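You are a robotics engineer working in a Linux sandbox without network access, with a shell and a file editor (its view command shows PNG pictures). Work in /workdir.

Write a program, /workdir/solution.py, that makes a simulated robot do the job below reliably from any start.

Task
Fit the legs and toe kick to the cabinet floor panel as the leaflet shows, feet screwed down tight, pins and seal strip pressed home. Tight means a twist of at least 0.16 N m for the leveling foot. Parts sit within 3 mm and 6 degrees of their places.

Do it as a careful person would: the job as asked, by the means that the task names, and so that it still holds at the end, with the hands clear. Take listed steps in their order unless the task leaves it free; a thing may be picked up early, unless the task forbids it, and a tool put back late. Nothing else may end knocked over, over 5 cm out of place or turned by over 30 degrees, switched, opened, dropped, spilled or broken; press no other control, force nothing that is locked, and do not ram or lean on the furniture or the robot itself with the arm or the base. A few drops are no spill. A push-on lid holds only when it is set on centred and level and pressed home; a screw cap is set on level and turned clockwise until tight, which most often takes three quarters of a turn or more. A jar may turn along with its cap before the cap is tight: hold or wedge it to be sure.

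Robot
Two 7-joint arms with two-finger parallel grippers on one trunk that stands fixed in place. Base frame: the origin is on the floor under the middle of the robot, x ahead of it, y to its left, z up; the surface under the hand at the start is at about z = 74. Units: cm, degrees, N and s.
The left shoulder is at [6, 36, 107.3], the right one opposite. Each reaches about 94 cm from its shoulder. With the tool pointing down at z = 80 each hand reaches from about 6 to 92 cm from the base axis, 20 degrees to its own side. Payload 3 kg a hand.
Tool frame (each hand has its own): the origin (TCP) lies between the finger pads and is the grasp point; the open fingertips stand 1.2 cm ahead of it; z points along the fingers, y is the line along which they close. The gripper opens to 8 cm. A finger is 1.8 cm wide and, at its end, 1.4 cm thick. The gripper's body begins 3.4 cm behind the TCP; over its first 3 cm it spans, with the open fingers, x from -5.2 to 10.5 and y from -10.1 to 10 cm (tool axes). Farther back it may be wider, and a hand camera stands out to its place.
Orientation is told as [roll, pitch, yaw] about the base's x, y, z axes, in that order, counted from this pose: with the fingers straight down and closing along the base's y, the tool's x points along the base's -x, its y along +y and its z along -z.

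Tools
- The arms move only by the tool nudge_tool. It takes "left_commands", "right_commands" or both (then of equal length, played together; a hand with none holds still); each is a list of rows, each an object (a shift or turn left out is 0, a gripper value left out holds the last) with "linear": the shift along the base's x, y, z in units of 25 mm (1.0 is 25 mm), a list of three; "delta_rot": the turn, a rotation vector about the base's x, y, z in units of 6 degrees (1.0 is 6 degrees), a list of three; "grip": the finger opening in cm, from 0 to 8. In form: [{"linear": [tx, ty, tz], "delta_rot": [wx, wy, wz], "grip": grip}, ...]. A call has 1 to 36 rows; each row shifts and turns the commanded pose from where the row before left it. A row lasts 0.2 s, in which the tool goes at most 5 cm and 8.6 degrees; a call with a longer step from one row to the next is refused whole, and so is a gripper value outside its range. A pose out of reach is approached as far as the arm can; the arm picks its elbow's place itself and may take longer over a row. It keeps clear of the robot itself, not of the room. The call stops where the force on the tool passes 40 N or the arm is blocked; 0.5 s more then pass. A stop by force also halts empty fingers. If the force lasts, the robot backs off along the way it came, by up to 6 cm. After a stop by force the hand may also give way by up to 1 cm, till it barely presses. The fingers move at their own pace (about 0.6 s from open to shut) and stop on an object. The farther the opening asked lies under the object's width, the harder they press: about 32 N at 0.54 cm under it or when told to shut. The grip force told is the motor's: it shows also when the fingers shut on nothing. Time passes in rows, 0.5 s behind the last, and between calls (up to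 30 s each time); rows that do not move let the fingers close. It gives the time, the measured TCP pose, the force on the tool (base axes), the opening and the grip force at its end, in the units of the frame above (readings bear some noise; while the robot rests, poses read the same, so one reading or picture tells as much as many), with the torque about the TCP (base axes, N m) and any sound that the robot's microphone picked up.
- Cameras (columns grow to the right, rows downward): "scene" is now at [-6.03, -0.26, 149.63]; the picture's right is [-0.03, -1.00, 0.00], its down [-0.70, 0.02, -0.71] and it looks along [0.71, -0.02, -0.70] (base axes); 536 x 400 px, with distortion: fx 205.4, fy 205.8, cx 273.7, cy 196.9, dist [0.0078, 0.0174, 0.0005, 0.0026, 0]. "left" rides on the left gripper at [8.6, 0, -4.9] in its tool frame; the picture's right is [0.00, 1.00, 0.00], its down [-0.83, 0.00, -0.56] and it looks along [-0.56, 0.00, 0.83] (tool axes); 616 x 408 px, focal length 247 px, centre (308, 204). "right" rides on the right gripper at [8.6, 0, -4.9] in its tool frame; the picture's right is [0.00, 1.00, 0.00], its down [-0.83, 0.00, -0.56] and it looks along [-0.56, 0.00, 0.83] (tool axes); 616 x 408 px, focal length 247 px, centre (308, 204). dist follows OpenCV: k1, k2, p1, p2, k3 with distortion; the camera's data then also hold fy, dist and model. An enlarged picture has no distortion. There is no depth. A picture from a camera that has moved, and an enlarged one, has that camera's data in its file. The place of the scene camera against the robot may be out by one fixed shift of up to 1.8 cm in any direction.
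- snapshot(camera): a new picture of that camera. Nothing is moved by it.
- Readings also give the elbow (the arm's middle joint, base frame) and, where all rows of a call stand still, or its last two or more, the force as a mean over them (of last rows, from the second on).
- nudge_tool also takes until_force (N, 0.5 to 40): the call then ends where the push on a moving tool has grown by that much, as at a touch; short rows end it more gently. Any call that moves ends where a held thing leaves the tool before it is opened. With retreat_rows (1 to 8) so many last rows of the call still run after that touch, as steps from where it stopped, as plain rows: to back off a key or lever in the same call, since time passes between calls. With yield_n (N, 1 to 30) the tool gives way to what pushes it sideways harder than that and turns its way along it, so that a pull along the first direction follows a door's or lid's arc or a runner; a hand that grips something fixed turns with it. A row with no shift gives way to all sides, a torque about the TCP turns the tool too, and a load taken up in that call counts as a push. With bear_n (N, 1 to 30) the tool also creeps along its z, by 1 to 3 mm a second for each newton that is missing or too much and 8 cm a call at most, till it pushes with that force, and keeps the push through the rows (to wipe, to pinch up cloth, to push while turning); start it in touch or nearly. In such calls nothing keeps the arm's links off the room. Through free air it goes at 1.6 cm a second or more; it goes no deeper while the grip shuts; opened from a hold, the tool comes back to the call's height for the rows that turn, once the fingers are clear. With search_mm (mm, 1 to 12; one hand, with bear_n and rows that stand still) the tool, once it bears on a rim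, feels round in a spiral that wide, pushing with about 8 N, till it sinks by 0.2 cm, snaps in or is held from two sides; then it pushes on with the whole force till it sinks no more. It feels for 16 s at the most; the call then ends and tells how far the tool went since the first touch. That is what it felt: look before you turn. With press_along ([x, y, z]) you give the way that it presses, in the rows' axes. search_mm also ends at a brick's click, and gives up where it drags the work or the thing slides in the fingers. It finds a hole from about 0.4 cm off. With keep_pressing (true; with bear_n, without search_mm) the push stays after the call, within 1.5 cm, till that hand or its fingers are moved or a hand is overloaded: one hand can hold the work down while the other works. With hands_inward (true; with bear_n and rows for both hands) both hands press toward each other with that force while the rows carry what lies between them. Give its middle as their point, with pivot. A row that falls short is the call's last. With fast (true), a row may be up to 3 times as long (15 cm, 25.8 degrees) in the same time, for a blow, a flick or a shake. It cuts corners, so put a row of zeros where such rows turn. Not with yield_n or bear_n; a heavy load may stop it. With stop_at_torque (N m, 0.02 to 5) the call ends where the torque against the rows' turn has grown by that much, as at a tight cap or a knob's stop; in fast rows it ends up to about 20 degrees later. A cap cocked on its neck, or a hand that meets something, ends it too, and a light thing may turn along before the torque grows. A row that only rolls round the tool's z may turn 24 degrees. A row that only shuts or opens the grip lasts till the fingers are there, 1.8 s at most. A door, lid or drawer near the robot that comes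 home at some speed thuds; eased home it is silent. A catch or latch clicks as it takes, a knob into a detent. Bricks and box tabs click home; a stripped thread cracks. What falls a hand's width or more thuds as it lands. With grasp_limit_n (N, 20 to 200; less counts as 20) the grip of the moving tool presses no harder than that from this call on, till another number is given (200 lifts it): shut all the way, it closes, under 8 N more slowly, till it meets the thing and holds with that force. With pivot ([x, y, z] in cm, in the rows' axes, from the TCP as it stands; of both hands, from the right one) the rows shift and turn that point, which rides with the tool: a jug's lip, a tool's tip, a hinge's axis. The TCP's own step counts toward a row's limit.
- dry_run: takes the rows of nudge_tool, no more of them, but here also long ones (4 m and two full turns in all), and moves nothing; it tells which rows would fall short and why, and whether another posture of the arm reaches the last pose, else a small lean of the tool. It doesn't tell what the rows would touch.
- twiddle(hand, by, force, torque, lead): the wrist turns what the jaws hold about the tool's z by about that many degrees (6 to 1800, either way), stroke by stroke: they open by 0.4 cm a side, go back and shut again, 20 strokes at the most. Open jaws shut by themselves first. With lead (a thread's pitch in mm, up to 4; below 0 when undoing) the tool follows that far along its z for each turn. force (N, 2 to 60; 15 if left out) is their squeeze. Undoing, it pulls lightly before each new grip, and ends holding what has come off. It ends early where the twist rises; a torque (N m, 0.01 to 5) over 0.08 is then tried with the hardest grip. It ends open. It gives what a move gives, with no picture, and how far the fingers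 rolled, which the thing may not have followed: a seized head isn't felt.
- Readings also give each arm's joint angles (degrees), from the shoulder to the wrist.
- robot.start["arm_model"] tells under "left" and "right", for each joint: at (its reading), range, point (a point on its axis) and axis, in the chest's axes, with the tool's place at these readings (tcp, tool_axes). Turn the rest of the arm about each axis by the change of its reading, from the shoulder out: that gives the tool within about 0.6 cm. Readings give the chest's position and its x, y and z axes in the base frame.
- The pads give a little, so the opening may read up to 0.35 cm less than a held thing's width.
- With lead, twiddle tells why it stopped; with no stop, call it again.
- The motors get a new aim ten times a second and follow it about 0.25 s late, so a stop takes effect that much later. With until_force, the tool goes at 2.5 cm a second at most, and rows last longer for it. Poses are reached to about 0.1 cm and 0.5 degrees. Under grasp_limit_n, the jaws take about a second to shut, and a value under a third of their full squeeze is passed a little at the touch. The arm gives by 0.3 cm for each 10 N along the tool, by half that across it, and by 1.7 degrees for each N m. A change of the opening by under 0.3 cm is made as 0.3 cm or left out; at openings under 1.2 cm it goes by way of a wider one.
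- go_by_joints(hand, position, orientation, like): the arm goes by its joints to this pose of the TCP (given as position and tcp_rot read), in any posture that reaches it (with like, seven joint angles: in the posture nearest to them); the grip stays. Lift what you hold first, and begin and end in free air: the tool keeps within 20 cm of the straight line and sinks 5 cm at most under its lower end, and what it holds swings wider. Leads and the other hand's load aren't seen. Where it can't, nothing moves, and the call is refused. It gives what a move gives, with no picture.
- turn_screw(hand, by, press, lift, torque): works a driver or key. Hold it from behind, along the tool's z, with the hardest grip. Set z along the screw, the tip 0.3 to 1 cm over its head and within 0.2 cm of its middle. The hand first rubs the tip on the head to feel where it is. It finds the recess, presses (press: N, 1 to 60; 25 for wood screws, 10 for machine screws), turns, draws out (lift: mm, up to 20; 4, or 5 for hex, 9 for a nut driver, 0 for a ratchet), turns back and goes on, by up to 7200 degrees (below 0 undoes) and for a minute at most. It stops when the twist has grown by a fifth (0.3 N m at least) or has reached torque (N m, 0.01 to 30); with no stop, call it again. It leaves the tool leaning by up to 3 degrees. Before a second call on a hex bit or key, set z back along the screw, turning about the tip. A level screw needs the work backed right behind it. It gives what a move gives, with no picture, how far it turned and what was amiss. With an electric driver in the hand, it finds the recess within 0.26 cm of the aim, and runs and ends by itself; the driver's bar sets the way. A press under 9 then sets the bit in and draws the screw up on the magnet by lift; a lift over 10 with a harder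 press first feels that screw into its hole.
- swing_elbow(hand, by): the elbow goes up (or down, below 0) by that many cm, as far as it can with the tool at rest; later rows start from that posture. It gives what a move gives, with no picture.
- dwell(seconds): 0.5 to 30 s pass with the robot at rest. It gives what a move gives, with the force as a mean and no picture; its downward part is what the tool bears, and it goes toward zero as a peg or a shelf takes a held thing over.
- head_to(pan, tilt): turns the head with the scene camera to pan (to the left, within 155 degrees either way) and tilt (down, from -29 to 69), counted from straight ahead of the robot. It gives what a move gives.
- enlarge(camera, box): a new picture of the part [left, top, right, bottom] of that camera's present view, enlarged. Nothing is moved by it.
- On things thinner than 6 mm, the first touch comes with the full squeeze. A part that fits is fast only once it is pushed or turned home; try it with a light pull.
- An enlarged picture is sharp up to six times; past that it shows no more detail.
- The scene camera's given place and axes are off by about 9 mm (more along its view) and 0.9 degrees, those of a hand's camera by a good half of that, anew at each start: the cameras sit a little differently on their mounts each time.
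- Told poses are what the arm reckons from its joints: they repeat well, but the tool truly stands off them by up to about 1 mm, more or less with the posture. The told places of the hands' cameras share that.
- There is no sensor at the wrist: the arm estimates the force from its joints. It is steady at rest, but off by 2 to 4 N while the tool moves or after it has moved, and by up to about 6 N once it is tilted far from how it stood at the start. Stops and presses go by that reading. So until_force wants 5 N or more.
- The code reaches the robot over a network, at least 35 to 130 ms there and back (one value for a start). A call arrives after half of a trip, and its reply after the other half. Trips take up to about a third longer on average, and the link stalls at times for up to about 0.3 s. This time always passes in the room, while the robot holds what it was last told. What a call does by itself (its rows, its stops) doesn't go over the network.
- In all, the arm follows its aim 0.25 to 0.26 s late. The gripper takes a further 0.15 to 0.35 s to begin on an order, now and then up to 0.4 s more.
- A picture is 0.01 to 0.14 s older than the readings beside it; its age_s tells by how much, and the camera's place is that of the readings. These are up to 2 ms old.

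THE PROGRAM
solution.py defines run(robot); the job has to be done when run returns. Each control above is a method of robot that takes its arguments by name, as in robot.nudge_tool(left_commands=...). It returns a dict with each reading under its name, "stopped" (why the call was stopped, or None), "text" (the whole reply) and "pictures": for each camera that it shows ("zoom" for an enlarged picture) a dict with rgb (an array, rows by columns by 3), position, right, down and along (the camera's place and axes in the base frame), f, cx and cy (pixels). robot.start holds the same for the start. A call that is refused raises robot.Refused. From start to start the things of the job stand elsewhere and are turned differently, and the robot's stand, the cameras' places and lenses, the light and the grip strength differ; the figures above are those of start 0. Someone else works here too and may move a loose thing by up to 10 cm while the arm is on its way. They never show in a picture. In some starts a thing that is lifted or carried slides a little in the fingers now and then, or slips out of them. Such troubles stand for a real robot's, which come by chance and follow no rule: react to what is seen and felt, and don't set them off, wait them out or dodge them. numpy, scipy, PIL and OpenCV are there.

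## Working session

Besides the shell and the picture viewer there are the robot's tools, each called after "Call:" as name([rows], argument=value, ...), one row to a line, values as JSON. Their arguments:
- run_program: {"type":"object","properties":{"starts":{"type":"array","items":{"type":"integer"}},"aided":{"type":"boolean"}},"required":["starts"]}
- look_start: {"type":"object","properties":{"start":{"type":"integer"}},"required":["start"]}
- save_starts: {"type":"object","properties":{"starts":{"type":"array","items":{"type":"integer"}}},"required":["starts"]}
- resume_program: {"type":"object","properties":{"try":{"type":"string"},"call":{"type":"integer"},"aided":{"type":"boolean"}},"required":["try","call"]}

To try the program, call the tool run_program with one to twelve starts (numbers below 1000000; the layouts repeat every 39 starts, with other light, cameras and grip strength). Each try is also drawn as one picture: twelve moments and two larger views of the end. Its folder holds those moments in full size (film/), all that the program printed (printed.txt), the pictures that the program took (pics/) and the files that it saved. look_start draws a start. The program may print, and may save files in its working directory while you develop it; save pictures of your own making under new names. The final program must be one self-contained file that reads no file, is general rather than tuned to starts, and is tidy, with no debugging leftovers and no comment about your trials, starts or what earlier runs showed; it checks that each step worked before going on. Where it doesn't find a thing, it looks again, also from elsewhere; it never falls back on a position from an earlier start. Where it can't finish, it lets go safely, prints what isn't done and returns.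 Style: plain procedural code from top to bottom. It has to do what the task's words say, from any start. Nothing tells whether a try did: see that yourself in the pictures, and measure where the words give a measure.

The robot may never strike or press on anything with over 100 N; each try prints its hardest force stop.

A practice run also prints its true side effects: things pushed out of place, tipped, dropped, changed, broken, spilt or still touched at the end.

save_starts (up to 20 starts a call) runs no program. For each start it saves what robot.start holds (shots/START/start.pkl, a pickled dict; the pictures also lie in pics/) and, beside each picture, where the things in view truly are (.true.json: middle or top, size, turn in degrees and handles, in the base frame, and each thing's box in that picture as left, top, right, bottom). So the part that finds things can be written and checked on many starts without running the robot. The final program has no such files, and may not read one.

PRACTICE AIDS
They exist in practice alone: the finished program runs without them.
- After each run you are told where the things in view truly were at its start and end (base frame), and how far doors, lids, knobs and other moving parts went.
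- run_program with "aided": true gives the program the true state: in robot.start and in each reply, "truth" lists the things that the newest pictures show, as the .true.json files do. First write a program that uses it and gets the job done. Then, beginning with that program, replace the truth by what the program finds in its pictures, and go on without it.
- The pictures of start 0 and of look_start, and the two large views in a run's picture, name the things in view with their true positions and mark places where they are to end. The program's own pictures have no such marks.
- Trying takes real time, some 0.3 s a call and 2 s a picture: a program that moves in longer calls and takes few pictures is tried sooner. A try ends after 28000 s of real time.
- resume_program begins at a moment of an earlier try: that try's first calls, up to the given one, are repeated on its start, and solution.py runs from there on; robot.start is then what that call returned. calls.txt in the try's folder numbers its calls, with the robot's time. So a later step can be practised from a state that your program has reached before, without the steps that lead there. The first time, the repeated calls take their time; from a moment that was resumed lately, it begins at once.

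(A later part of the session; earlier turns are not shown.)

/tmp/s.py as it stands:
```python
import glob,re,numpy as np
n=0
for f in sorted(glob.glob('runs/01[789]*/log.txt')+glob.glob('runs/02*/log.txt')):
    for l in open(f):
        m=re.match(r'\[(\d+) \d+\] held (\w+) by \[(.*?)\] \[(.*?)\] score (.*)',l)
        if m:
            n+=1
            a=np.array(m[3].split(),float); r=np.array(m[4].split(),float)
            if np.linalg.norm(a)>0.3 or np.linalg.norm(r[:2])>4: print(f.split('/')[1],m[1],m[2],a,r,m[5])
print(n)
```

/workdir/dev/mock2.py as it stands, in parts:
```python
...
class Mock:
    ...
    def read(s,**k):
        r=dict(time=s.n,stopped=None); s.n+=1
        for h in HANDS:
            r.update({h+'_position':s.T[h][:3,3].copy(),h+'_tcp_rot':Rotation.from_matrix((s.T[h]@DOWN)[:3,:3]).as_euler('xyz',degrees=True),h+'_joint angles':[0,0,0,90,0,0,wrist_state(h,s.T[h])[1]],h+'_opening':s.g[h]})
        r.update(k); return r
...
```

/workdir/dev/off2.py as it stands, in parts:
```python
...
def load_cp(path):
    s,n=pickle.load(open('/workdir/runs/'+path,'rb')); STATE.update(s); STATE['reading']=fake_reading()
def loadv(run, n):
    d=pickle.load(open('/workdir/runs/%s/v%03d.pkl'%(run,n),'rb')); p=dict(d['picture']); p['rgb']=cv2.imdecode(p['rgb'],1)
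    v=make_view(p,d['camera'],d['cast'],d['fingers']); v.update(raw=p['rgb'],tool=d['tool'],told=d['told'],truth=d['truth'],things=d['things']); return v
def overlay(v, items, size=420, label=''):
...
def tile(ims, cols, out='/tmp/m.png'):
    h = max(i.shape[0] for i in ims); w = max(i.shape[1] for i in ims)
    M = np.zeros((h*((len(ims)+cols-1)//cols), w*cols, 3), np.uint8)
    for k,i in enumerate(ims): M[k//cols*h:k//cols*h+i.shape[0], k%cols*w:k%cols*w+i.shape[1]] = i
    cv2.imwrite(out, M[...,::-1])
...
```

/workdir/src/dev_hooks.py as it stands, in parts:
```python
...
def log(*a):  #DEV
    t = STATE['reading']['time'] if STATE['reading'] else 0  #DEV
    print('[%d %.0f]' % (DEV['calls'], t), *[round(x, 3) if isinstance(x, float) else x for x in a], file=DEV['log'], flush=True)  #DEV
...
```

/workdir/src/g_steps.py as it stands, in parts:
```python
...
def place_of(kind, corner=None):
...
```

View /workdir/runs/028_start208/film.png

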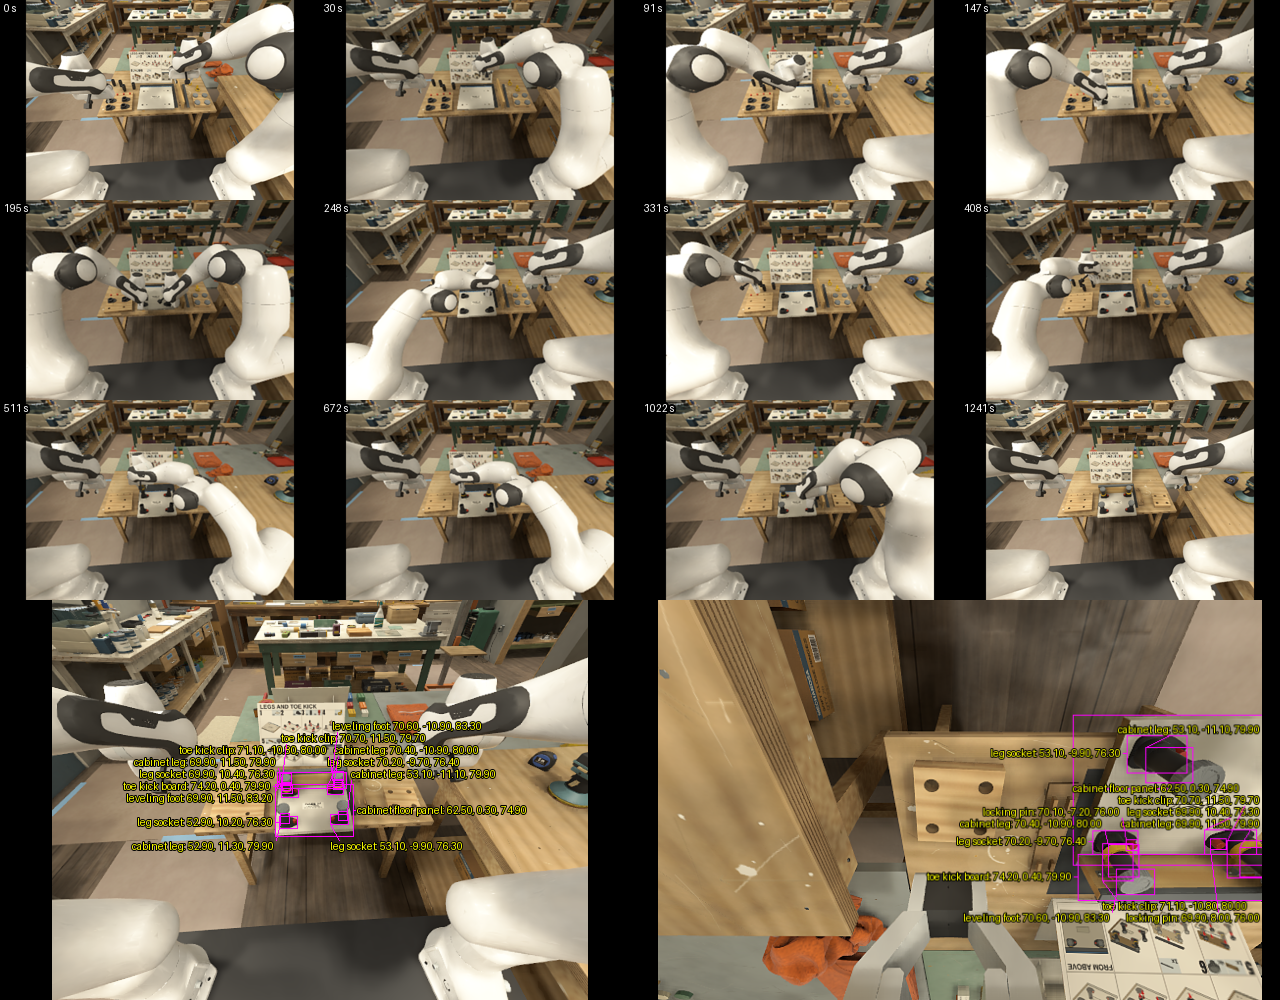

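```bash
cd /workdir; cat dev/off2.py; sed -n '/CHECKPOINT boardNone_0/,$p' runs/028_start208/log.txt | head -120; tail -30 runs/028_start208/printed.txt
```

```text
# offline: all sources + checkpoint + fake reading
import sys, glob, os, pickle
os.chdir('/tmp')
for n in ('a_geo','b_vis','c_search','d_arm','e_find','f_plan','g_steps','dev_hooks','h_main'):
    exec(compile(open('/workdir/src/%s.py'%n).read(), '/workdir/src/%s.py'%n, 'exec'), globals())
DEV['log']=sys.stdout; DEV['save']=False
def fake_reading():
    r=dict(time=0.0)
    for h in HANDS:
        r.update({h+'_position':[48,38*SIDE[h],103], h+'_tcp_rot':[0,0,0], h+'_joint angles':[0]*7, h+'_opening':8.0, h+'_contact_force':[0,0,0], h+'_finger_force':0})
    return r
def load_cp(path):
    s,n=pickle.load(open('/workdir/runs/'+path,'rb')); STATE.update(s); STATE['reading']=fake_reading()
def loadv(run, n):
    d=pickle.load(open('/workdir/runs/%s/v%03d.pkl'%(run,n),'rb')); p=dict(d['picture']); p['rgb']=cv2.imdecode(p['rgb'],1)
    v=make_view(p,d['camera'],d['cast'],d['fingers']); v.update(raw=p['rgb'],tool=d['tool'],told=d['told'],truth=d['truth'],things=d['things']); return v
def overlay(v, items, size=420, label=''):
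    us = [contour(MODELS[k], T, v) for k,T in items]
    allp = np.vstack([u[1] for u in us])
    if len(allp)==0: return np.zeros((size,size,3),np.uint8)
    c = (allp.min(0)+allp.max(0))/2; h = (allp.max(0)-allp.min(0)).max()/2*1.15+4
    s = size/(2*h); A = np.array([[s,0,size/2-s*c[0]],[0,s,size/2-s*c[1]]])
    im = cv2.warpAffine(v['raw'], A, (size,size), flags=cv2.INTER_CUBIC)
    im = (255*(im/255.)**0.6).astype(np.uint8)
    for P,uv,n,w,rim in us:
        for q,r in zip(uv,rim):
            cv2.circle(im, tuple(np.rint((A@[*q,1])*8).astype(int)), 8, (0,255,0) if r else (0,200,255), -1, cv2.LINE_AA, 3)
    cv2.putText(im,label,(3,14),0,0.45,(255,0,255),1)
    return im
def tile(ims, cols, out='/tmp/m.png'):
    h = max(i.shape[0] for i in ims); w = max(i.shape[1] for i in ims)
    M = np.zeros((h*((len(ims)+cols-1)//cols), w*cols, 3), np.uint8)
    for k,i in enumerate(ims): M[k//cols*h:k//cols*h+i.shape[0], k%cols*w:k%cols*w+i.shape[1]] = i
    cv2.imwrite(out, M[...,::-1])
import re
def vid(run, call):
    for l in open('/workdir/runs/%s/log.txt'%run):
        m=re.match(r'\[(\d+) \d+\]\s+view (\d+)',l)
        if m and int(m[1])==call: return int(m[2])
[344 1060] CHECKPOINT boardNone_0 call 344
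[345 1066]     . r 16  [ 47.92 -38.05 103.  ] [0.2 0.3 0.1] F [-1.   1.5  0.8] g 7.08 0.1 q [  9 -20 -12 146  -5  54   1] 
[346 1070]     . l 20  [72.82 12.   91.86] [  0.   10.5 -79.9] F [-2.4  0.   0.1] g 8.01 0.0 q [  6  43  22  79 -26  68 -46] 
[347 1070]     view 84 left 247.0
[347 1070] refit work by [0.006 0.042 0.076] [-0.   0.   0.2] score 0.554
[347 1070] in place clip 2 [0.05 0.11 0.33] yaw -2.6 lean 0.4 score 0.518 None
[348 1078]     . l 20  [ 47.98  38.02 103.04] [ 0.  -0.5 -0.1] F [ 0.3 -2.2 -0.2] g 8.01 0.1 q [-16 -20  13 146   6  53  -7] 
[349 1082]     . r 20  [ 73.08 -11.63  91.98] [ 0.1  9.8 79.8] F [-2.3  1.2  1.5] g 7.99 0.1 q [ 22  42  -1  79  -9  65 -54] 
[350 1082]     view 85 right 247.0
[350 1082] refit work by [ 0.001  0.061 -0.055] [-0.   0.  -0.3] score 0.523
[350 1082] in place clip 3 [-0.   -0.05  0.18] yaw -4.0 lean 0.2 score 0.487 None
[350 1082] choose board right cost 0.373 [ 70.2 -20.9  82.  181.    0.   -0.    0. ] [74.3  0.3 83.2 90.3  0.  -0.   0. ] open 3.0 at [0.  0.  7.4]
[351 1089]     . r 18  [ 70.16 -20.83  86.55] [  -0.2    0.2 -178.9] F [-1.2  0.9  2.7] g 3.01 0.1 q [  -2   35   18  102  -14   45 -159] 
[352 1089]     view 86 right 247.0
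[352 1089] refit board by [-0.153  0.097 -0.02 ] [-0.   0.2 -0.1] score 0.791
[353 1091]     . r 3 {'until_force': 12} [ 70.07 -20.8   83.58] [  -0.2    0.1 -179. ] F [-0.6 -1.1  1.5] g 3.01 0.1 q [  -2   38   17  102  -15   42 -158] 
[354 1093]     . r 4 {'until_force': 10} [ 69.94 -20.73  81.9 ] [  -0.2    0.1 -179. ] F [0.4 1.2 1.2] g 3.01 0.0 q [  -2   40   16  102  -16   40 -158] 
[355 1094]     . r 1  [ 69.95 -20.73  81.92] [  -0.1    0.2 -178.9] F [0.6 1.3 1.5] g 1.61 36.5 q [  -2   40   16  102  -16   40 -158] 
[356 1095]     . r 4  [ 69.97 -20.76  84.46] [  -0.2    0.2 -179. ] F [ 0.5 -0.3 -1.6] g 1.61 36.7 q [  -2   37   17  102  -15   43 -158] 
[357 1101]     . r 24  [75.05  0.34 86.  ] [ 0.   0.3 90.9] F [-2.  -0.8 -0.6] g 1.61 37.4 q [ 24  59   6  58  -6  64 -60] 
[358 1104]     . l 13  [63.25 17.39 96.6 ] [ -0.2 -21.8 -45. ] F [-3.3  1.6  1.7] g 8.01 0.0 q [ -1  11  19 129  18  23 -44] 
[359 1104]     view 87 left 247.0
[360 1107]     . l 11  [73.51 22.11 96.08] [  0.3 -24.  -89.7] F [-2.7  0.8  0.3] g 8.01 0.0 q [-13  32  24  96  15  52 -92] 
[361 1107]     view 88 left 247.0
[361 1107] held board by [ 0.055  0.247 -0.251] [0.2 0.6 0.9] score 0.646
[361 1107] refit work by [ 0.105 -0.076  0.118] [0.  0.  0.3] score 0.581
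[362 1112]     . r 2 {'until_force': 8} [75.26  0.48 85.66] [ 0.  -0.2 92. ] F [-0.9 -0.5 -1.6] g 1.61 37.5 q [ 24  60   7  57  -6  63 -62] 
[362 1112] board 0.6 2.6 [0.609 0.055 2.643] [ 0.  -0.   0.2]
[363 1113]     . r 4 {'until_force': 8} [74.53  0.44 85.52] [-0.1 -0.2 91.9] F [ 0.3 -0.4 -3.2] g 1.61 37.5 q [ 24  58   7  61  -6  61 -61] 
[363 1113] board -0.15 2.5 [-0.121  0.015  2.503] [ 0.  -0.1  0.1]
[364 1114]     . r 6 {'until_force': 8} [74.46  0.45 84.18] [ 0.  -0.2 91.9] F [-1.8  0.1 -4. ] g 1.61 36.6 q [ 24  59   7  61  -6  60 -61] 
[364 1114] board -0.15 1.2 [-0.191  0.025  1.163] [ 0.  -0.   0.1]
[365 1116]     . r 6 {'until_force': 8} [74.64  0.42 83.08] [ 0.1  0.1 91.5] F [-3.9  0.7  2.2] g 1.61 36.9 q [ 24  61   7  59  -6  60 -61] 
[365 1116] board 0 -0.15 [-0.011 -0.005  0.063] [-0.3  0.1 -0.3]
[366 1118]     . r 1  [74.62  0.41 83.1 ] [ 0.2  0.  91.3] F [-0.7  1.  -0.1] g 2.51 0.1 q [ 24  61   7  60  -6  60 -61] 
[367 1119]     . r 5  [74.68  0.42 87.35] [ 0.1  0.  91.8] F [ 0.2  1.1 -0.2] g 2.51 0.0 q [ 24  57   7  60  -6  64 -61] 
[368 1125]     . r 23  [ 47.9  -37.98 102.97] [ 0.1 -0.3 -0.2] F [-1.2  1.1  0. ] g 2.51 0.0 q [  5 -20  -7 146  -3  53   0] 
[369 1127]     . l 11  [63.4  17.45 96.7 ] [ -0.1 -22.  -45.2] F [-0.3  1.4  0.7] g 8.01 0.0 q [ -1  11  19 128  18  23 -44] 
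[370 1127]     view 89 left 247.0
[371 1130]     . l 11  [73.59 22.09 96.27] [  0.  -24.  -89.8] F [-1.6 -0.4  1.9] g 8.01 0.1 q [-13  32  24  96  15  53 -92] 
[372 1130]     view 90 left 247.0
[372 1130] refit work by [-0.007  0.014  0.007] [ 0.   0.  -0.1] score 0.541
[372 1130] in place board None [ 0.22 -0.06 -0.05] yaw 0.6 lean 0.3 score 0.769 None
[372 1130] CHECKPOINT sealNone_0 call 372
[372 1130] choose seal right cost 1.363 [ 70.9 -26.7  76.   -2.3   0.   -0.    0. ] [74.6  0.2 85.2 91.2  0.  -0.   0. ] open 3.5 at [0.   0.   1.95]
[373 1143]     . l 19  [ 47.92  37.94 103.02] [-0.3 -0.2  0.2] F [-1.  -0.4 -0.7] g 8.01 0.0 q [-19 -20  16 146   7  54  -8] 
[374 1147]     . r 19  [ 70.95 -26.71  80.54] [-0.2  0.1 -2.1] F [-0.9  0.4 -0.8] g 3.5 0.1 q [ 11  40  -3 102   3  38   9] 
[375 1147]     view 91 right 247.0
[375 1147] refit seal by [ 0.138  0.052 -0.049] [-0.  -0.2  0. ] score 0.774
[376 1149]     . r 4 {'until_force': 12} [ 71.09 -26.67  77.5 ] [-0.2  0.1 -2.1] F [-0.2  0.   0. ] g 3.5 0.0 q [ 11  44  -3 100   3  36   9] 
[377 1150]     . r 4 {'until_force': 10} [ 71.07 -26.56  75.9 ] [-0.2  0.1 -2.1] F [-1.5 -0.7  0.6] g 3.5 0.0 q [ 11  46  -2 100   3  35   9] 
[378 1152]     . r 1  [ 71.07 -26.55  75.9 ] [-0.2  0.1 -2.1] F [-1.5 -0.5  0.6] g 2.11 37.4 q [ 11  46  -2 100   3  35   9] 
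[379 1153]     . r 4  [ 71.06 -26.59  78.4 ] [-0.2  0.1 -2.1] F [ 1.2  0.5 -2.2] g 2.11 37.4 q [ 11  43  -3 101   3  37   9] 
[380 1157]     . r 20  [74.68  0.17 87.02] [-0.4  0.2 90.9] F [-1.4  1.7  0.5] g 2.11 36.7 q [ 19  57  15  61 -14  63 -57] 
[381 1161]     . l 13  [63.49 17.35 96.75] [  0.1 -22.1 -45.1] F [-0.3  1.7  1.1] g 8.01 0.1 q [ -4  11  22 128  16  22 -42] 
[382 1161]     view 92 left 247.0
[383 1163]     . l 11  [73.58 22.06 96.11] [ -0.1 -23.6 -90. ] F [-0.3  0.6  2.1] g 8.01 0.1 q [-17  33  29  96  11  52 -89] 
[384 1163]     view 93 left 247.0
[384 1163] held seal by [ 0.242 -0.006 -0.231] [-0.1  0.1 -0.1] score 0.692
[384 1163] refit work by [-0.021 -0.009  0.016] [0. 0. 0.] score 0.577
[384 1163] in place board None [ 0.27 -0.08 -0.01] yaw 0.7 lean 0.1 score 0.783 None
[385 1172]     . r 2 {'until_force': 14} [74.64  0.36 86.47] [-0.4  0.3 91.4] F [-1.1  2.   1.2] g 2.11 37.6 q [ 19  58  15  61 -15  63 -57] 
[385 1172] seal 1.4 [ 0.003 -0.046  1.411] [-0.2 -0.1  0. ]
[386 1173]     . r 2 {'until_force': 14} [74.57  0.44 86.14] [-0.3  0.3 91.4] F [-1.6  0.9  0.5] g 2.11 37.4 q [ 19  58  15  61 -15  63 -57] 
[386 1173] seal 1.1 [-0.067  0.034  1.081] [-0.2 -0.   0. ]
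[387 1176]     . r 10 {'until_force': 14} [74.68  0.45 85.21] [-0.3  0.1 91.3] F [-5.5 -0.7  9.2] g 2.11 37.2 q [ 19  59  15  60 -15  62 -57] 
[387 1176] seal -0.4 [0.043 0.044 0.151] [ 0.  -0.  -0.1]
[388 1178]     . r 1  [74.66  0.45 85.22] [-0.3  0.1 91.3] F [-2.3  0.7  0.9] g 3.01 0.1 q [ 19  59  15  60 -15  62 -57] 
[389 1179]     . r 5  [74.67  0.45 89.08] [-0.3  0.1 91.3] F [-1.2  1.1  0.2] g 3.01 0.1 q [ 19  56  15  60 -14  65 -58] 
[390 1184]     . r 22  [ 47.93 -37.99 103.09] [ 0.1 -0.2 -0.3] F [1.4 1.1 1.7] g 3.01 0.1 q [ -4 -19   1 146   1  53  -3] 
[391 1186]     . l 1  [73.56 22.06 96.12] [ -0.1 -23.6 -90. ] F [-1.2  0.5 -1. ] g 0.0 28.6 q [-17  33  29  96  11  52 -89] 
[392 1189]     . l 14  [74.68  0.15 88.24] [  0.2  -0.1 -88.6] F [-1.6 -0.4  2.1] g 0.0 28.7 q [ 18  56  16  62 -15  64 -55] 
[393 1190]     . l 4 {'until_force': 10} [74.59  0.19 86.72] [  0.2  -0.1 -88.6] F [-2.5 -0.7  1.2] g 0.0 28.9 q [ 18  57  16  63 -15  62 -55] 
[394 1194]     . l 14 {'until_force': 24} [74.7   0.16 85.9 ] [  0.3  -0.2 -88.6] F [-6.   4.2 18.6] g 0.0 29.1 q [ 18  58  16  62 -15  62 -55] {'heard': 'snap'}
[394 1194] pressed 24 0.161
[395 1195]     . l 1  [74.57  0.25 87.08] [ -0.3  -0.1 -89.1] F [-1.9 -0.5  1.1] g 0.0 29.1 q [ 18  57  16  62 -15  63 -55] 
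[396 1198]     . l 12  [74.37 11.11 88.27] [  0.1  -0.1 -18.6] F [-1.  -0.4  1. ] g 0.0 28.4 q [17 44  4 82 -3 54  3] 
[397 1199]     . l 4 {'until_force': 10} [74.38 11.21 86.76] [  0.1   0.  -18.7] F [-0.4  0.9  1.6] g 0.0 28.6 q [17 45  4 82 -4 53  3] 
[398 1202]     . l 14 {'until_force': 24} [74.59 11.23 85.9 ] [  0.   -0.3 -18.7] F [-6.2  3.5 21.5] g 0.0 28.3 q [17 46  4 81 -3 52  3] 
[398 1202] pressed 24 0.161
[399 1203]     . l 1  [74.2  11.11 86.99] [  0.3   0.4 -18.7] F [-0.1  0.  -1.1] g 0.0 28.6 q [17 45  4 82 -4 54  3] 
[400 1208]     . l 20  [ 48.09  38.   102.98] [-0.2 -0.3  0.1] F [-1.4 -1.9  0.8] g 0.0 28.7 q [  3 -19  -6 146  -2  53  -1] 
[401 1209]     . r 1  [ 47.94 -38.02 103.07] [ 0.  -0.1 -0.2] F [0.6 0.9 0. ] g 0.0 27.7 q [ -4 -19   1 146   1  53  -3] 
[402 1214]     . r 20  [ 74.9  -10.86  88.18] [ 0.   0.2 21.5] F [0.8 1.9 0.6] g 0.0 27.7 q [12 46 10 79 -9 56  3] 
[403 1215]     . r 3 {'until_force': 10} [ 74.91 -10.88  86.76] [ 0.   0.2 21.5] F [-0.1  0.6  0.7] g 0.0 27.7 q [13 47 10 79 -9 55  3] 
[404 1218]     . r 14 {'until_force': 24} [ 75.05 -10.87  85.8 ] [ 0.1  0.  21.5] F [-3.5 -0.9 19.2] g 0.0 27.3 q [13 48 10 79 -9 54  3] 
[404 1218] pressed 24 0.06
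[405 1219]     . r 1  [ 74.73 -10.77  87.09] [ 0.1  0.2 21. ] F [-0.6  1.7  1. ] g 0.0 28.1 q [13 46 10 80 -9 55  4] 
[406 1223]     . r 20  [ 48.   -38.05 103.04] [ 0.1 -0.2  0.3] F [-0.2  1.3  0.8] g 0.0 27.5 q [ -3 -19   0 146   0  53  -3] 
[407 1226]     . l 13  [63.46 17.43 96.8 ] [ -0.1 -21.7 -44.8] F [-2.4  0.6  0.6] g 8.01 0.0 q [ 17  11   0 128  24  24 -48] 
[408 1226]     view 94 left 247.0
[409 1229]     . l 11  [73.52 22.06 96.13] [  0.2 -24.3 -90.1] F [-1.5  2.1  2.3] g 8.01 0.2 q [  1  30   6  95  26  55 -98] 
[410 1229]     view 95 left 247.0
[410 1229] refit work by [0.029 0.028 0.006] [ 0. -0.  0.] score 0.611
[410 1229] in place seal None [-0.02  0.02  0.02] yaw -180.0 lean 0.5 score 0.769 None
[411 1241]     . l 19  [ 48.04  37.94 103.02] [-0.2  0.1  0.2] F [ 0.7 -1.4 -1.8] g 8.01 0.0 q [ -1 -19  -2 146  -1  54  -2] 
[411 1241] real 2349.265 cpu 159.488 left []
Done.
```

```bash
cd /workdir; grep -n "MODELS\b" src/a_geo.py | head; sed -n '/^MODELS/,/^$/p' src/a_geo.py | head -80; cat > /tmp/a.py <<'E'
exec(open('/workdir/dev/off2.py').read())
load_cp('028_start208/cp_sealNone_0.pkl')
ims=[]
for n in (85,87,88,89,90,94,95,84):
    v=loadv('028_start208',n)
    c=3 if n!=84 else 2
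    ims.append(overlay(v,[('clip',place_of('clip',c)),('leg',place_of('leg',c))],480,str(n)))
tile(ims,4)
E
python3 /tmp/a.py
```

```text
137:MODELS = {
161:MODELS['panel']['edges'] = build('white', [(PANEL, -0.01, 0)], [(circle(0.75, *p), 0, 1, 4) for p in BIG_HOLES]
168:    MODELS[name]['edges'] = np.repeat(MODELS[name]['edges'], 1 + 3 * (abs(MODELS[name]['edges'][:, 1]) > 15.2), 0)
196:    x, y, _ = apply(pose, MODELS[kind]['middle'])
197:    return shift(-x, -y, -apply(pose, MODELS[kind]['corners'])[:, 2].min()) @ pose
MODELS = {
    'panel': build('white', [(PANEL, -1.8, 0)], spacing=0.8),
    'socket': build('black', [(circle(0.73, count=20), -1.1, 0), (FLANGE, 0, 0.5), (circle(2.095), 0.5, 2.2)],
                    [(rectangle(-1.225, 1.225, -1.225, 1.225), 2.2, 1, 1.5), (circle(0.42, TAB, count=16), 0.5, 1, 2),
                     (circle(0.42, TAB, count=16), 0, -1, 2)]),
    'pin': build('red', [(circle(0.22, count=16), -1.78, -1.58), (circle(0.396, count=20), -1.58, 0.06),
                         (circle(0.76), 0.06, 1.17)], spacing=0.15),
    'leg': build('black', [(rectangle(-1.16, 1.16, -1.16, 1.16), 0.05, 1.8), (circle(1.6), 1.8, 7.17)],
                 [(circle(1.05), 7.2, 1, 1.5)], 0.2),
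    'clip': build('yellow', [(circle(2.15), 0, 1.2), (rectangle(1.9, 3.0, -1, 1), 0, 1.2),
                             (TONGUE, 3.0, 3.3, turn(y=90) @ turn(z=90))],
                  [(circle(1.65), 1.2, 1, 1), (circle(1.65), 0, -1, 1)]),
    'foot': build('grey', [(circle(1.0, count=24), -2.0, 0), (circle(2.315), 0, 1.4)]),
    'board': build('wood', [(rectangle(-0.8, 0.8, -15.25, 15.25), 0, 8.3)]
                   + [(rectangle(-1.6, -0.8, y - 1.5, y + 1.5), 3.55, 4.95) for y in (11.2, -11.2)], spacing=0.5),
    'seal': build('rubber', [(CHANNEL, -15.25, 15.25, turn(x=90))], spacing=0.5),
    'socket tray': build('wood', [(rectangle(-10.5, 10.5, -10.75, 10.75), 0, 2.6)], spacing=0.8),
    'foot tray': build('wood', [(rectangle(-7.25, 7.25, -6.7, 6.7), 0, 2.6)], spacing=0.8),
    'rest': build('wood', [(rectangle(-2.7, 2.7, -11, 11), 0, 0.6)]
                  + [(rectangle(x, x + 0.7, y - 1.3, y + 1.3), 0.6, 1.9) for x in (-1.6, 0.9) for y in (-7.2, 7.2)]),
    'leaflet': build('white', [(np.array([[0, 0], [19.2, 0], [14.85, 25.7]]), -21, 21)], spacing=0.8),
}

MODELS['panel']['edges'] = build('white', [(PANEL, -0.01, 0)], [(circle(0.75, *p), 0, 1, 4) for p in BIG_HOLES]
                                 + [(circle(0.41, *p, count=16), 0, 1, 4) for p in SMALL_HOLES]
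                                 + [(np.array([[12.8, -15.0], [12.8, 15.0]]), 0, 1, 0.5)], 0.8)['edges']
```

View /tmp/m.png

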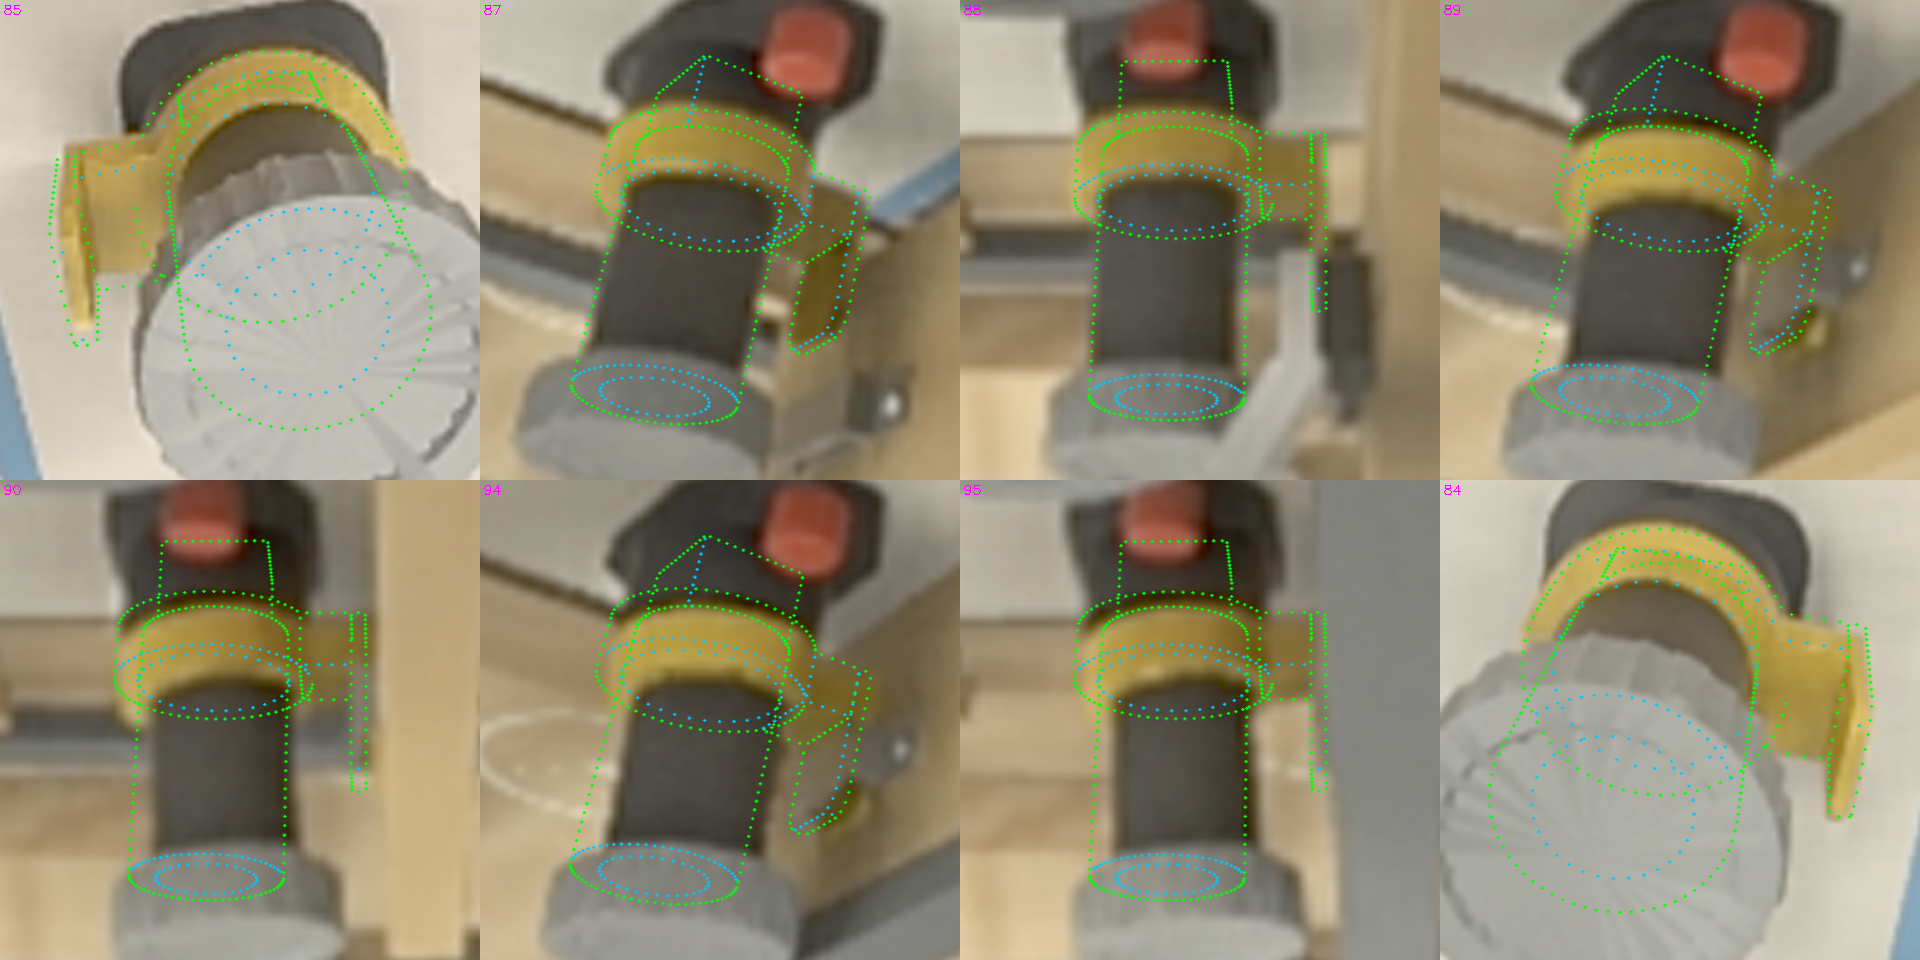

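```bash
cd /workdir; for d in runs/02[0-8]_*; do python3 - $d <<'E'
import sys,re
d=sys.argv[1]
L=[l.rstrip() for l in open(d+'/log.txt') if not re.match(r'\[[0-9 ]*\]     ',l)]
idx=[i for i,l in enumerate(L) if 'held board by' in l]
if idx:
    i=idx[-1]
    hb=L[i].split('by')[1]; w=L[i+1].split('by')[-1]
    ip=[l for l in L[i:] if 'in place board' in l]
    print(d[5:], hb.replace('score',''), '|', w.split(']')[0], '|', ' '.join(ip[0].split('board None')[1].split()[:9]).replace('score','') if ip else '')
E
done 2>/dev/null | sed 's/  */ /g' | cut -c1-150
```

```text
020_start80 [ 0.073 0.06 -0.15 ] [ 0.3 -0. 0.3] 0.757 | [ 0.053 -0.073 -0.015 | [ 0.05 -0.03 0.08] yaw 0.1 lean 0.3 
020_start82 [ 0.131 -0.057 -0.04 ] [-0.2 0.1 -0.6] 0.77 | [ 0.016 -0.185 0.054 | [-0.04 0.02 -0.06] yaw -0.2 lean 0.2 0.825
020_start95 [ 0.225 -0.14 -0.027] [-0.1 0. -0.6] 0.754 | [ 0.105 -0.226 0.074 | [ 0.05 -0.03 -0.1 ] yaw -0.0 lean 0.3
020_start97 [ 0.053 -0.009 -0.193] [ 0.6 0.2 -0.4] 0.74 | [ 0.034 -0.106 0.114 | [ 0.03 -0.04 0.09] yaw 0.1 lean 0.2 
023_start120 [ 0.152 -0.03 -0.11 ] [-0.3 0.5 -0.3] 0.798 | [ 0.058 -0.122 0.107 | [-0.08 0. -0.04] yaw -0.2 lean 0.4 0.788
023_start125 [ 0.129 0.007 -0.067] [ 0.3 0.1 -0.4] 0.78 | [ 0.025 -0.134 -0.007 | [ 0.06 -0.02 -0.02] yaw -0.0 lean 0.3 
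023_start130 [ 0.202 0.048 -0.154] [0.4 0.4 0.2] 0.713 | [0.078 0.043 0.021 | [ 0.01 0.03 -0.02] yaw 0.0 lean 0.0 
023_start20 [ 0.301 0.036 -0.133] [ 0.2 0.2 -0.4] 0.683 | [-0. -0.213 0.106 | [-0.09 -0. -0.05] yaw -0.3 lean 0.2 0.701
023_start21 [ 0.216 -0.085 -0.003] [ 0.3 0.1 -0.6] 0.787 | [ 0.046 -0.252 0.002 | [-0.05 0.02 -0.06] yaw -0.1 lean 0.2 0.792
023_start22 [ 0.418 -0.085 -0.017] [-0.1 0.1 -0.5] 0.784 | [-0.033 -0.302 0.064 | [-0. 0.01 -0.13] yaw -0.2 lean 0.1 0.822
023_start23 [ 0.223 -0.062 -0.137] [-0.3 0.4 -0.9] 0.715 | [ 0.038 -0.312 0.127 | [ 0.02 -0.04 -0.09] yaw 0.0 lean 0.3 
023_start24 [ 0.251 0.031 -0.087] [-0.4 0.3 -0.7] 0.749 | [ 0.069 -0.296 0.119 | [-0.02 -0.01 -0.08] yaw -0.2 lean 0.2 0.75
023_start25 [ 0.173 -0.045 -0.131] [-0.2 0.2 -0.4] 0.762 | [ 0.134 -0.046 0.015 | [ 0.01 -0.02 0.05] yaw 0.1 lean 0.1 
024_start104 [ 0.09 0.007 -0.177] [ 0.3 -0.1 0.2] 0.755 | [ 0.062 -0.023 0.07 | [ 0.1 -0.02 0.02] yaw 0.2 lean 0.4 
024_start130 [ 0.218 0.021 -0.187] [0.5 0.4 0. ] 0.724 | [ 0.032 -0.009 0.062 | [ 0.04 0.01 -0.06] yaw -0.1 lean 0.3 
024_start26 [ 0.344 -0.018 -0.095] [ 0. -0.2 -0.4] 0.72 | [ 0.077 -0.122 0.091 | [-0.03 0.02 -0.06] yaw -0.2 lean 0.1 0.764
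024_start65 [ 0.218 -0.02 -0.11 ] [ 0. 0. -0.2] 0.744 | [-0. -0.229 0.075 | [-0.08 0.03 -0.03] yaw -0.5 lean 0.3 0.73
025_start170 [ 0.056 -0.031 -0.149] [ 0.4 0.4 -0.5] 0.709 | [ 0.045 -0.179 0.075 | [-0.02 -0.03 0.03] yaw -0.1 lean 0.1 0.736
025_start171 [ 0.203 -0.038 -0.067] [ 0.3 0.2 -0.4] 0.726 | [ 0.096 -0.106 0.046 | [ 0.03 -0. -0.1 ] yaw -0.0 lean 0.1
025_start172 [ 0.123 0.056 -0.084] [-0. 0.2 -0.4] 0.774 | [ 0.022 -0.129 0.095 | [-0. 0. -0.11] yaw -0.0 lean 0.3 0.78
025_start174 [ 0.142 -0.024 -0.067] [-0.1 0.2 -0.5] 0.739 | [ 0.076 -0.175 0.041 | [ 0.04 -0.01 -0.09] yaw -0.1 lean 0.2 
025_start176 [ 0.013 -0.001 -0.091] [0.4 0.2 0.1] 0.699 | [ 0.065 -0.089 0.024 | [ 0.03 -0.04 -0.05] yaw -0.2 lean 0.2 
025_start177 [ 0.221 -0.115 -0.109] [ 0.2 0. -0.8] 0.702 | [ 0.122 -0.22 0.118 | [-0.08 0. -0.08] yaw -0.3 lean 0.2 0.732
025_start178 [ 0.11 -0.047 -0.19 ] [-0. 0.2 -0.3] 0.732 | [ 0.079 -0.161 0.177 | [0.01 0. 0.04] yaw 0.0 lean 0.1 0.798
025_start179 [-0.074 -0.057 -0.139] [ 0.1 0.3 -0.4] 0.752 | [ 0.072 -0.145 0.063 | [-0.04 -0.02 0.03] yaw -0.3 lean 0.1 0.784
025_start180 [ 0.037 -0.001 -0.089] [ 0.4 -0. -0.2] 0.786 | [ 0.064 -0.111 0.036 | [ 0.01 -0.02 0.06] yaw -0.0 lean 0.2 
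025_start181 [ 0.268 0.04 -0.111] [ 0.5 -0. 0.1] 0.786 | [-0.001 -0.074 0.018 | [ 0. 0.02 -0. ] yaw -0.0 lean 0.1
026_start196 [ 0.115 0.002 -0.139] [ 0.2 0.1 -0.1] 0.804 | [ 0.011 -0.073 0.051 | [ 0.1 -0.03 -0.03] yaw 0.2 lean 0.3 
026_start197 [ 0.053 -0.036 -0.192] [0.6 0. 0. ] 0.756 | [ 0.083 -0.002 0.04 | [ 0.1 -0.05 0.03] yaw 0.0 lean 0.4 
026_start198 [ 0.114 -0.048 -0.087] [ 0.2 0. -0.6] 0.704 | [-0.043 -0.338 0.134 | [-0.03 -0.03 -0.05] yaw -0.1 lean 0.4 0.814
026_start199 [ 0.214 -0.015 -0.154] [ 0.1 -0. -0.6] 0.769 | [ 0.016 -0.168 0.092 | [ 0.01 -0.02 -0.04] yaw -0.0 lean 0.3 
026_start200 [ 0.05 -0.057 -0.115] [-0.1 0.3 -0.2] 0.785 | [ 0.097 -0.064 0.027 | [-0.01 0.02 -0. ] yaw -0.0 lean 0.0 
026_start201 [ 0.107 -0.149 -0.041] [-0.2 0.1 -0.8] 0.716 | [ 0.086 -0.291 0.102 | [-0.11 0.04 -0.05] yaw -0.3 lean 0.3 0.774
026_start202 [ 0.044 0.016 -0.15 ] [ 0.4 -0. -0. ] 0.759 | [ 0.066 -0.071 -0.012 | [0.13 0.05 0.04] yaw 0.3 lean 0.6 0.784
026_start203 [ 0.188 0.039 -0.1 ] [ 0. 0.2 -0.4] 0.717 | [ 0.019 -0.061 0.064 | [-0.02 -0.01 -0.04] yaw 0.0 lean 0.3 0.763
026_start204 [ 0.075 0.014 -0.196] [ 0.4 0.4 -0.2] 0.664 | [ 0.079 -0.149 0.037 | [0. 0.01 0.03] yaw -0.0 lean 0.2 0.679
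027_start195 [-0.008 -0.011 -0.134] [ 0.2 0.2 -0. ] 0.762 | [ 0.085 -0.091 0.025 | [-0.02 -0.05 0.09] yaw 0.0 lean 0.1 0.809
028_start205 [ 0.227 -0.063 -0.084] [-0.2 0.1 -0.2] 0.703 | [ 0.118 -0.141 0.084 | [-0.04 -0.02 -0.07] yaw -0.4 lean 0.1 0.737
028_start206 [ 0.234 0.07 -0.008] [-0.2 0.1 -0.6] 0.765 | [ 0.035 -0.135 -0.011 | [-0. -0.01 -0.08] yaw -0.0 lean 0.1 0.774
028_start207 [ 0.182 -0.074 -0.125] [-0.1 0.3 -0.4] 0.703 | [ 0.045 -0.137 0.025 | [-0.04 0.02 -0.04] yaw -0.1 lean 0.1 0.743
028_start208 [ 0.055 0.247 -0.251] [0.2 0.6 0.9] 0.646 | [ 0.105 -0.076 0.118 | [ 0.22 -0.06 -0.05] yaw 0.6 lean 0.3 
028_start209 [ 0.123 -0.026 -0.119] [ 0.5 -0. -0.3] 0.775 | [ 0.082 -0.132 0.062 | [0.03 0.02 0.07] yaw 0.1 lean 0.3 0.785
028_start210 [ 0.096 -0.074 -0.08 ] [-0.1 0. -0.3] 0.729 | [ 0.086 -0.044 0.068 | [-0.01 -0.03 0.03] yaw -0.2 lean 0.2 0.753
028_start211 [ 0.078 -0.013 -0.091] [ 0.1 0. -0.2] 0.754 | [ 0.101 -0.045 -0.031 | [ 0.04 0.03 -0. ] yaw 0.0 lean 0.4
028_start213 [ 0.012 -0.155 -0.18 ] [ 0.6 0.2 -0.5] 0.752 | [ 0.185 -0.053 0.069 | [-0. -0.03 0.06] yaw -0.2 lean 0.3 0.797
028_start214 [ 0.289 -0.033 -0.109] [ 0.2 0.2 -0.3] 0.747 | [ 0.013 -0.177 0.058 | [-0.02 -0.01 -0.01] yaw 0.0 lean 0.3 0.77
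```

```bash
cd /workdir; cat > /tmp/a.py <<'E'
exec(open('/workdir/dev/off2.py').read())
ims=[]
for n in (87,88):
    v=loadv('028_start208',n)
    th=v['things']
    b=[t for t in th if t['kind']=='board'][0] if isinstance(th[0],dict) else None
    print(type(th), th[0] if b is None else b['pose'].round(2))
    if b is None:
        P=[t for t in th if t[0]=='board'][0]; P=[x for x in P if hasattr(x,'shape')][0]
    else: P=b['pose']
    ims.append(overlay(v,[('board',P)],900,str(n)))
tile(ims,2)
E
python3 /tmp/a.py; cat src/dev_hooks.py | head -80
```

```text
<class 'list'> [[ 1.   -0.    0.   75.01]
 [ 0.    1.   -0.    0.26]
 [-0.    0.    1.   78.69]
 [ 0.    0.    0.    1.  ]]
<class 'list'> [[ 1.   -0.    0.   75.  ]
 [ 0.    1.   -0.    0.27]
 [-0.    0.    1.   78.7 ]
 [ 0.    0.    0.    1.  ]]


DEV = dict(log=open('log.txt', 'w'), views=0, calls=0, truth={}, save=True, t0=time.time())  #DEV
np.set_printoptions(precision=3, suppress=True, linewidth=220)  #DEV
def log(*a):  #DEV
    t = STATE['reading']['time'] if STATE['reading'] else 0  #DEV
    print('[%d %.0f]' % (DEV['calls'], t), *[round(x, 3) if isinstance(x, float) else x for x in a], file=DEV['log'], flush=True)  #DEV
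def desc(T): return '%s yaw %.1f lean %.1f' % (T[:3, 3].round(2), heading(T[:3, 0]), lean_of(T))  #DEV
def dev_call(name, arguments, reply):  #DEV
    DEV['calls'] += 1  #DEV
    if 'truth' in reply: DEV['truth'] = reply['truth']  #DEV
    if name in ('nudge_tool', 'twiddle', 'dwell'):  #DEV
        hand = arguments.get('hand') or ('left' if 'left_commands' in arguments else 'right')  #DEV
        extra = {k: str(v).split('; the commanded')[0].replace('the force on the tool changed by as much as was asked', 'FORCE') for k, v in reply.items() if not k.startswith(('left_', 'right_', 'chest', 'head', 'stopped in', 'left joints', 'right joints')) and k not in ('text', 'time', 'pictures', 'truth') and v}  #DEV
        opts = {k: v for k, v in arguments.items() if not k.endswith('commands')}  #DEV
        log('    .', hand[0], len(arguments.get(hand + '_commands', [])), opts or '', tool(hand)[:3, 3].round(2), read(hand, 'tcp_rot'), 'F', read(hand, 'contact_force'), 'g', read(hand, 'opening'), read(hand, 'finger_force'), 'q', read(hand, 'joint angles').round().astype(int), extra or '')  #DEV
def dev_view(hand, picture, view):  #DEV
    DEV['views'] += 1; view['id'] = DEV['views']  #DEV
    log('    view', view['id'], hand, picture['f'])  #DEV
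    if DEV['save']: pickle.dump(dict(picture=dict(picture, rgb=cv2.imencode('.png', picture['rgb'])[1]), camera=view['camera'], cast=STATE['cast'][hand], fingers=view['fingers'], tool=view['tool'], told=view['told'], truth=DEV['truth'], things=[dict(kind=t['kind'], pose=t['pose'], state=t['state']) for t in things()]), open('v%03d.pkl' % view['id'], 'wb'))  #DEV
def checkpoint(name):  #DEV
    log('CHECKPOINT', name, 'call', DEV['calls'])  #DEV
    pickle.dump(({k: v for k, v in STATE.items() if k not in ('robot', 'reading')}, DEV['calls']), open('cp_%s.pkl' % name, 'wb'))  #DEV
def truth_of(part):  #DEV
    c = middle_of(part); T = DEV['truth']  #DEV
    t = min(T, key=lambda t: norm(np.array(t['centre']) - c)) if T else None  #DEV
    return t and (t['name'], t['centre'], t['yaw'], t['tilt'], t['foot_top_z'])  #DEV
def resume(robot):  #DEV
    if 'RESUME' not in globals(): return False  #DEV
    import base64  #DEV
    state, DEV['calls'] = pickle.loads(base64.b64decode(RESUME)); DEV['views'] = 200  #DEV
    STATE.update(state); STATE.update(robot=robot, reading=robot.start)  #DEV
    if 'left_position' not in robot.start: call('dwell', seconds=0.5)  #DEV
    return True  #DEV
```

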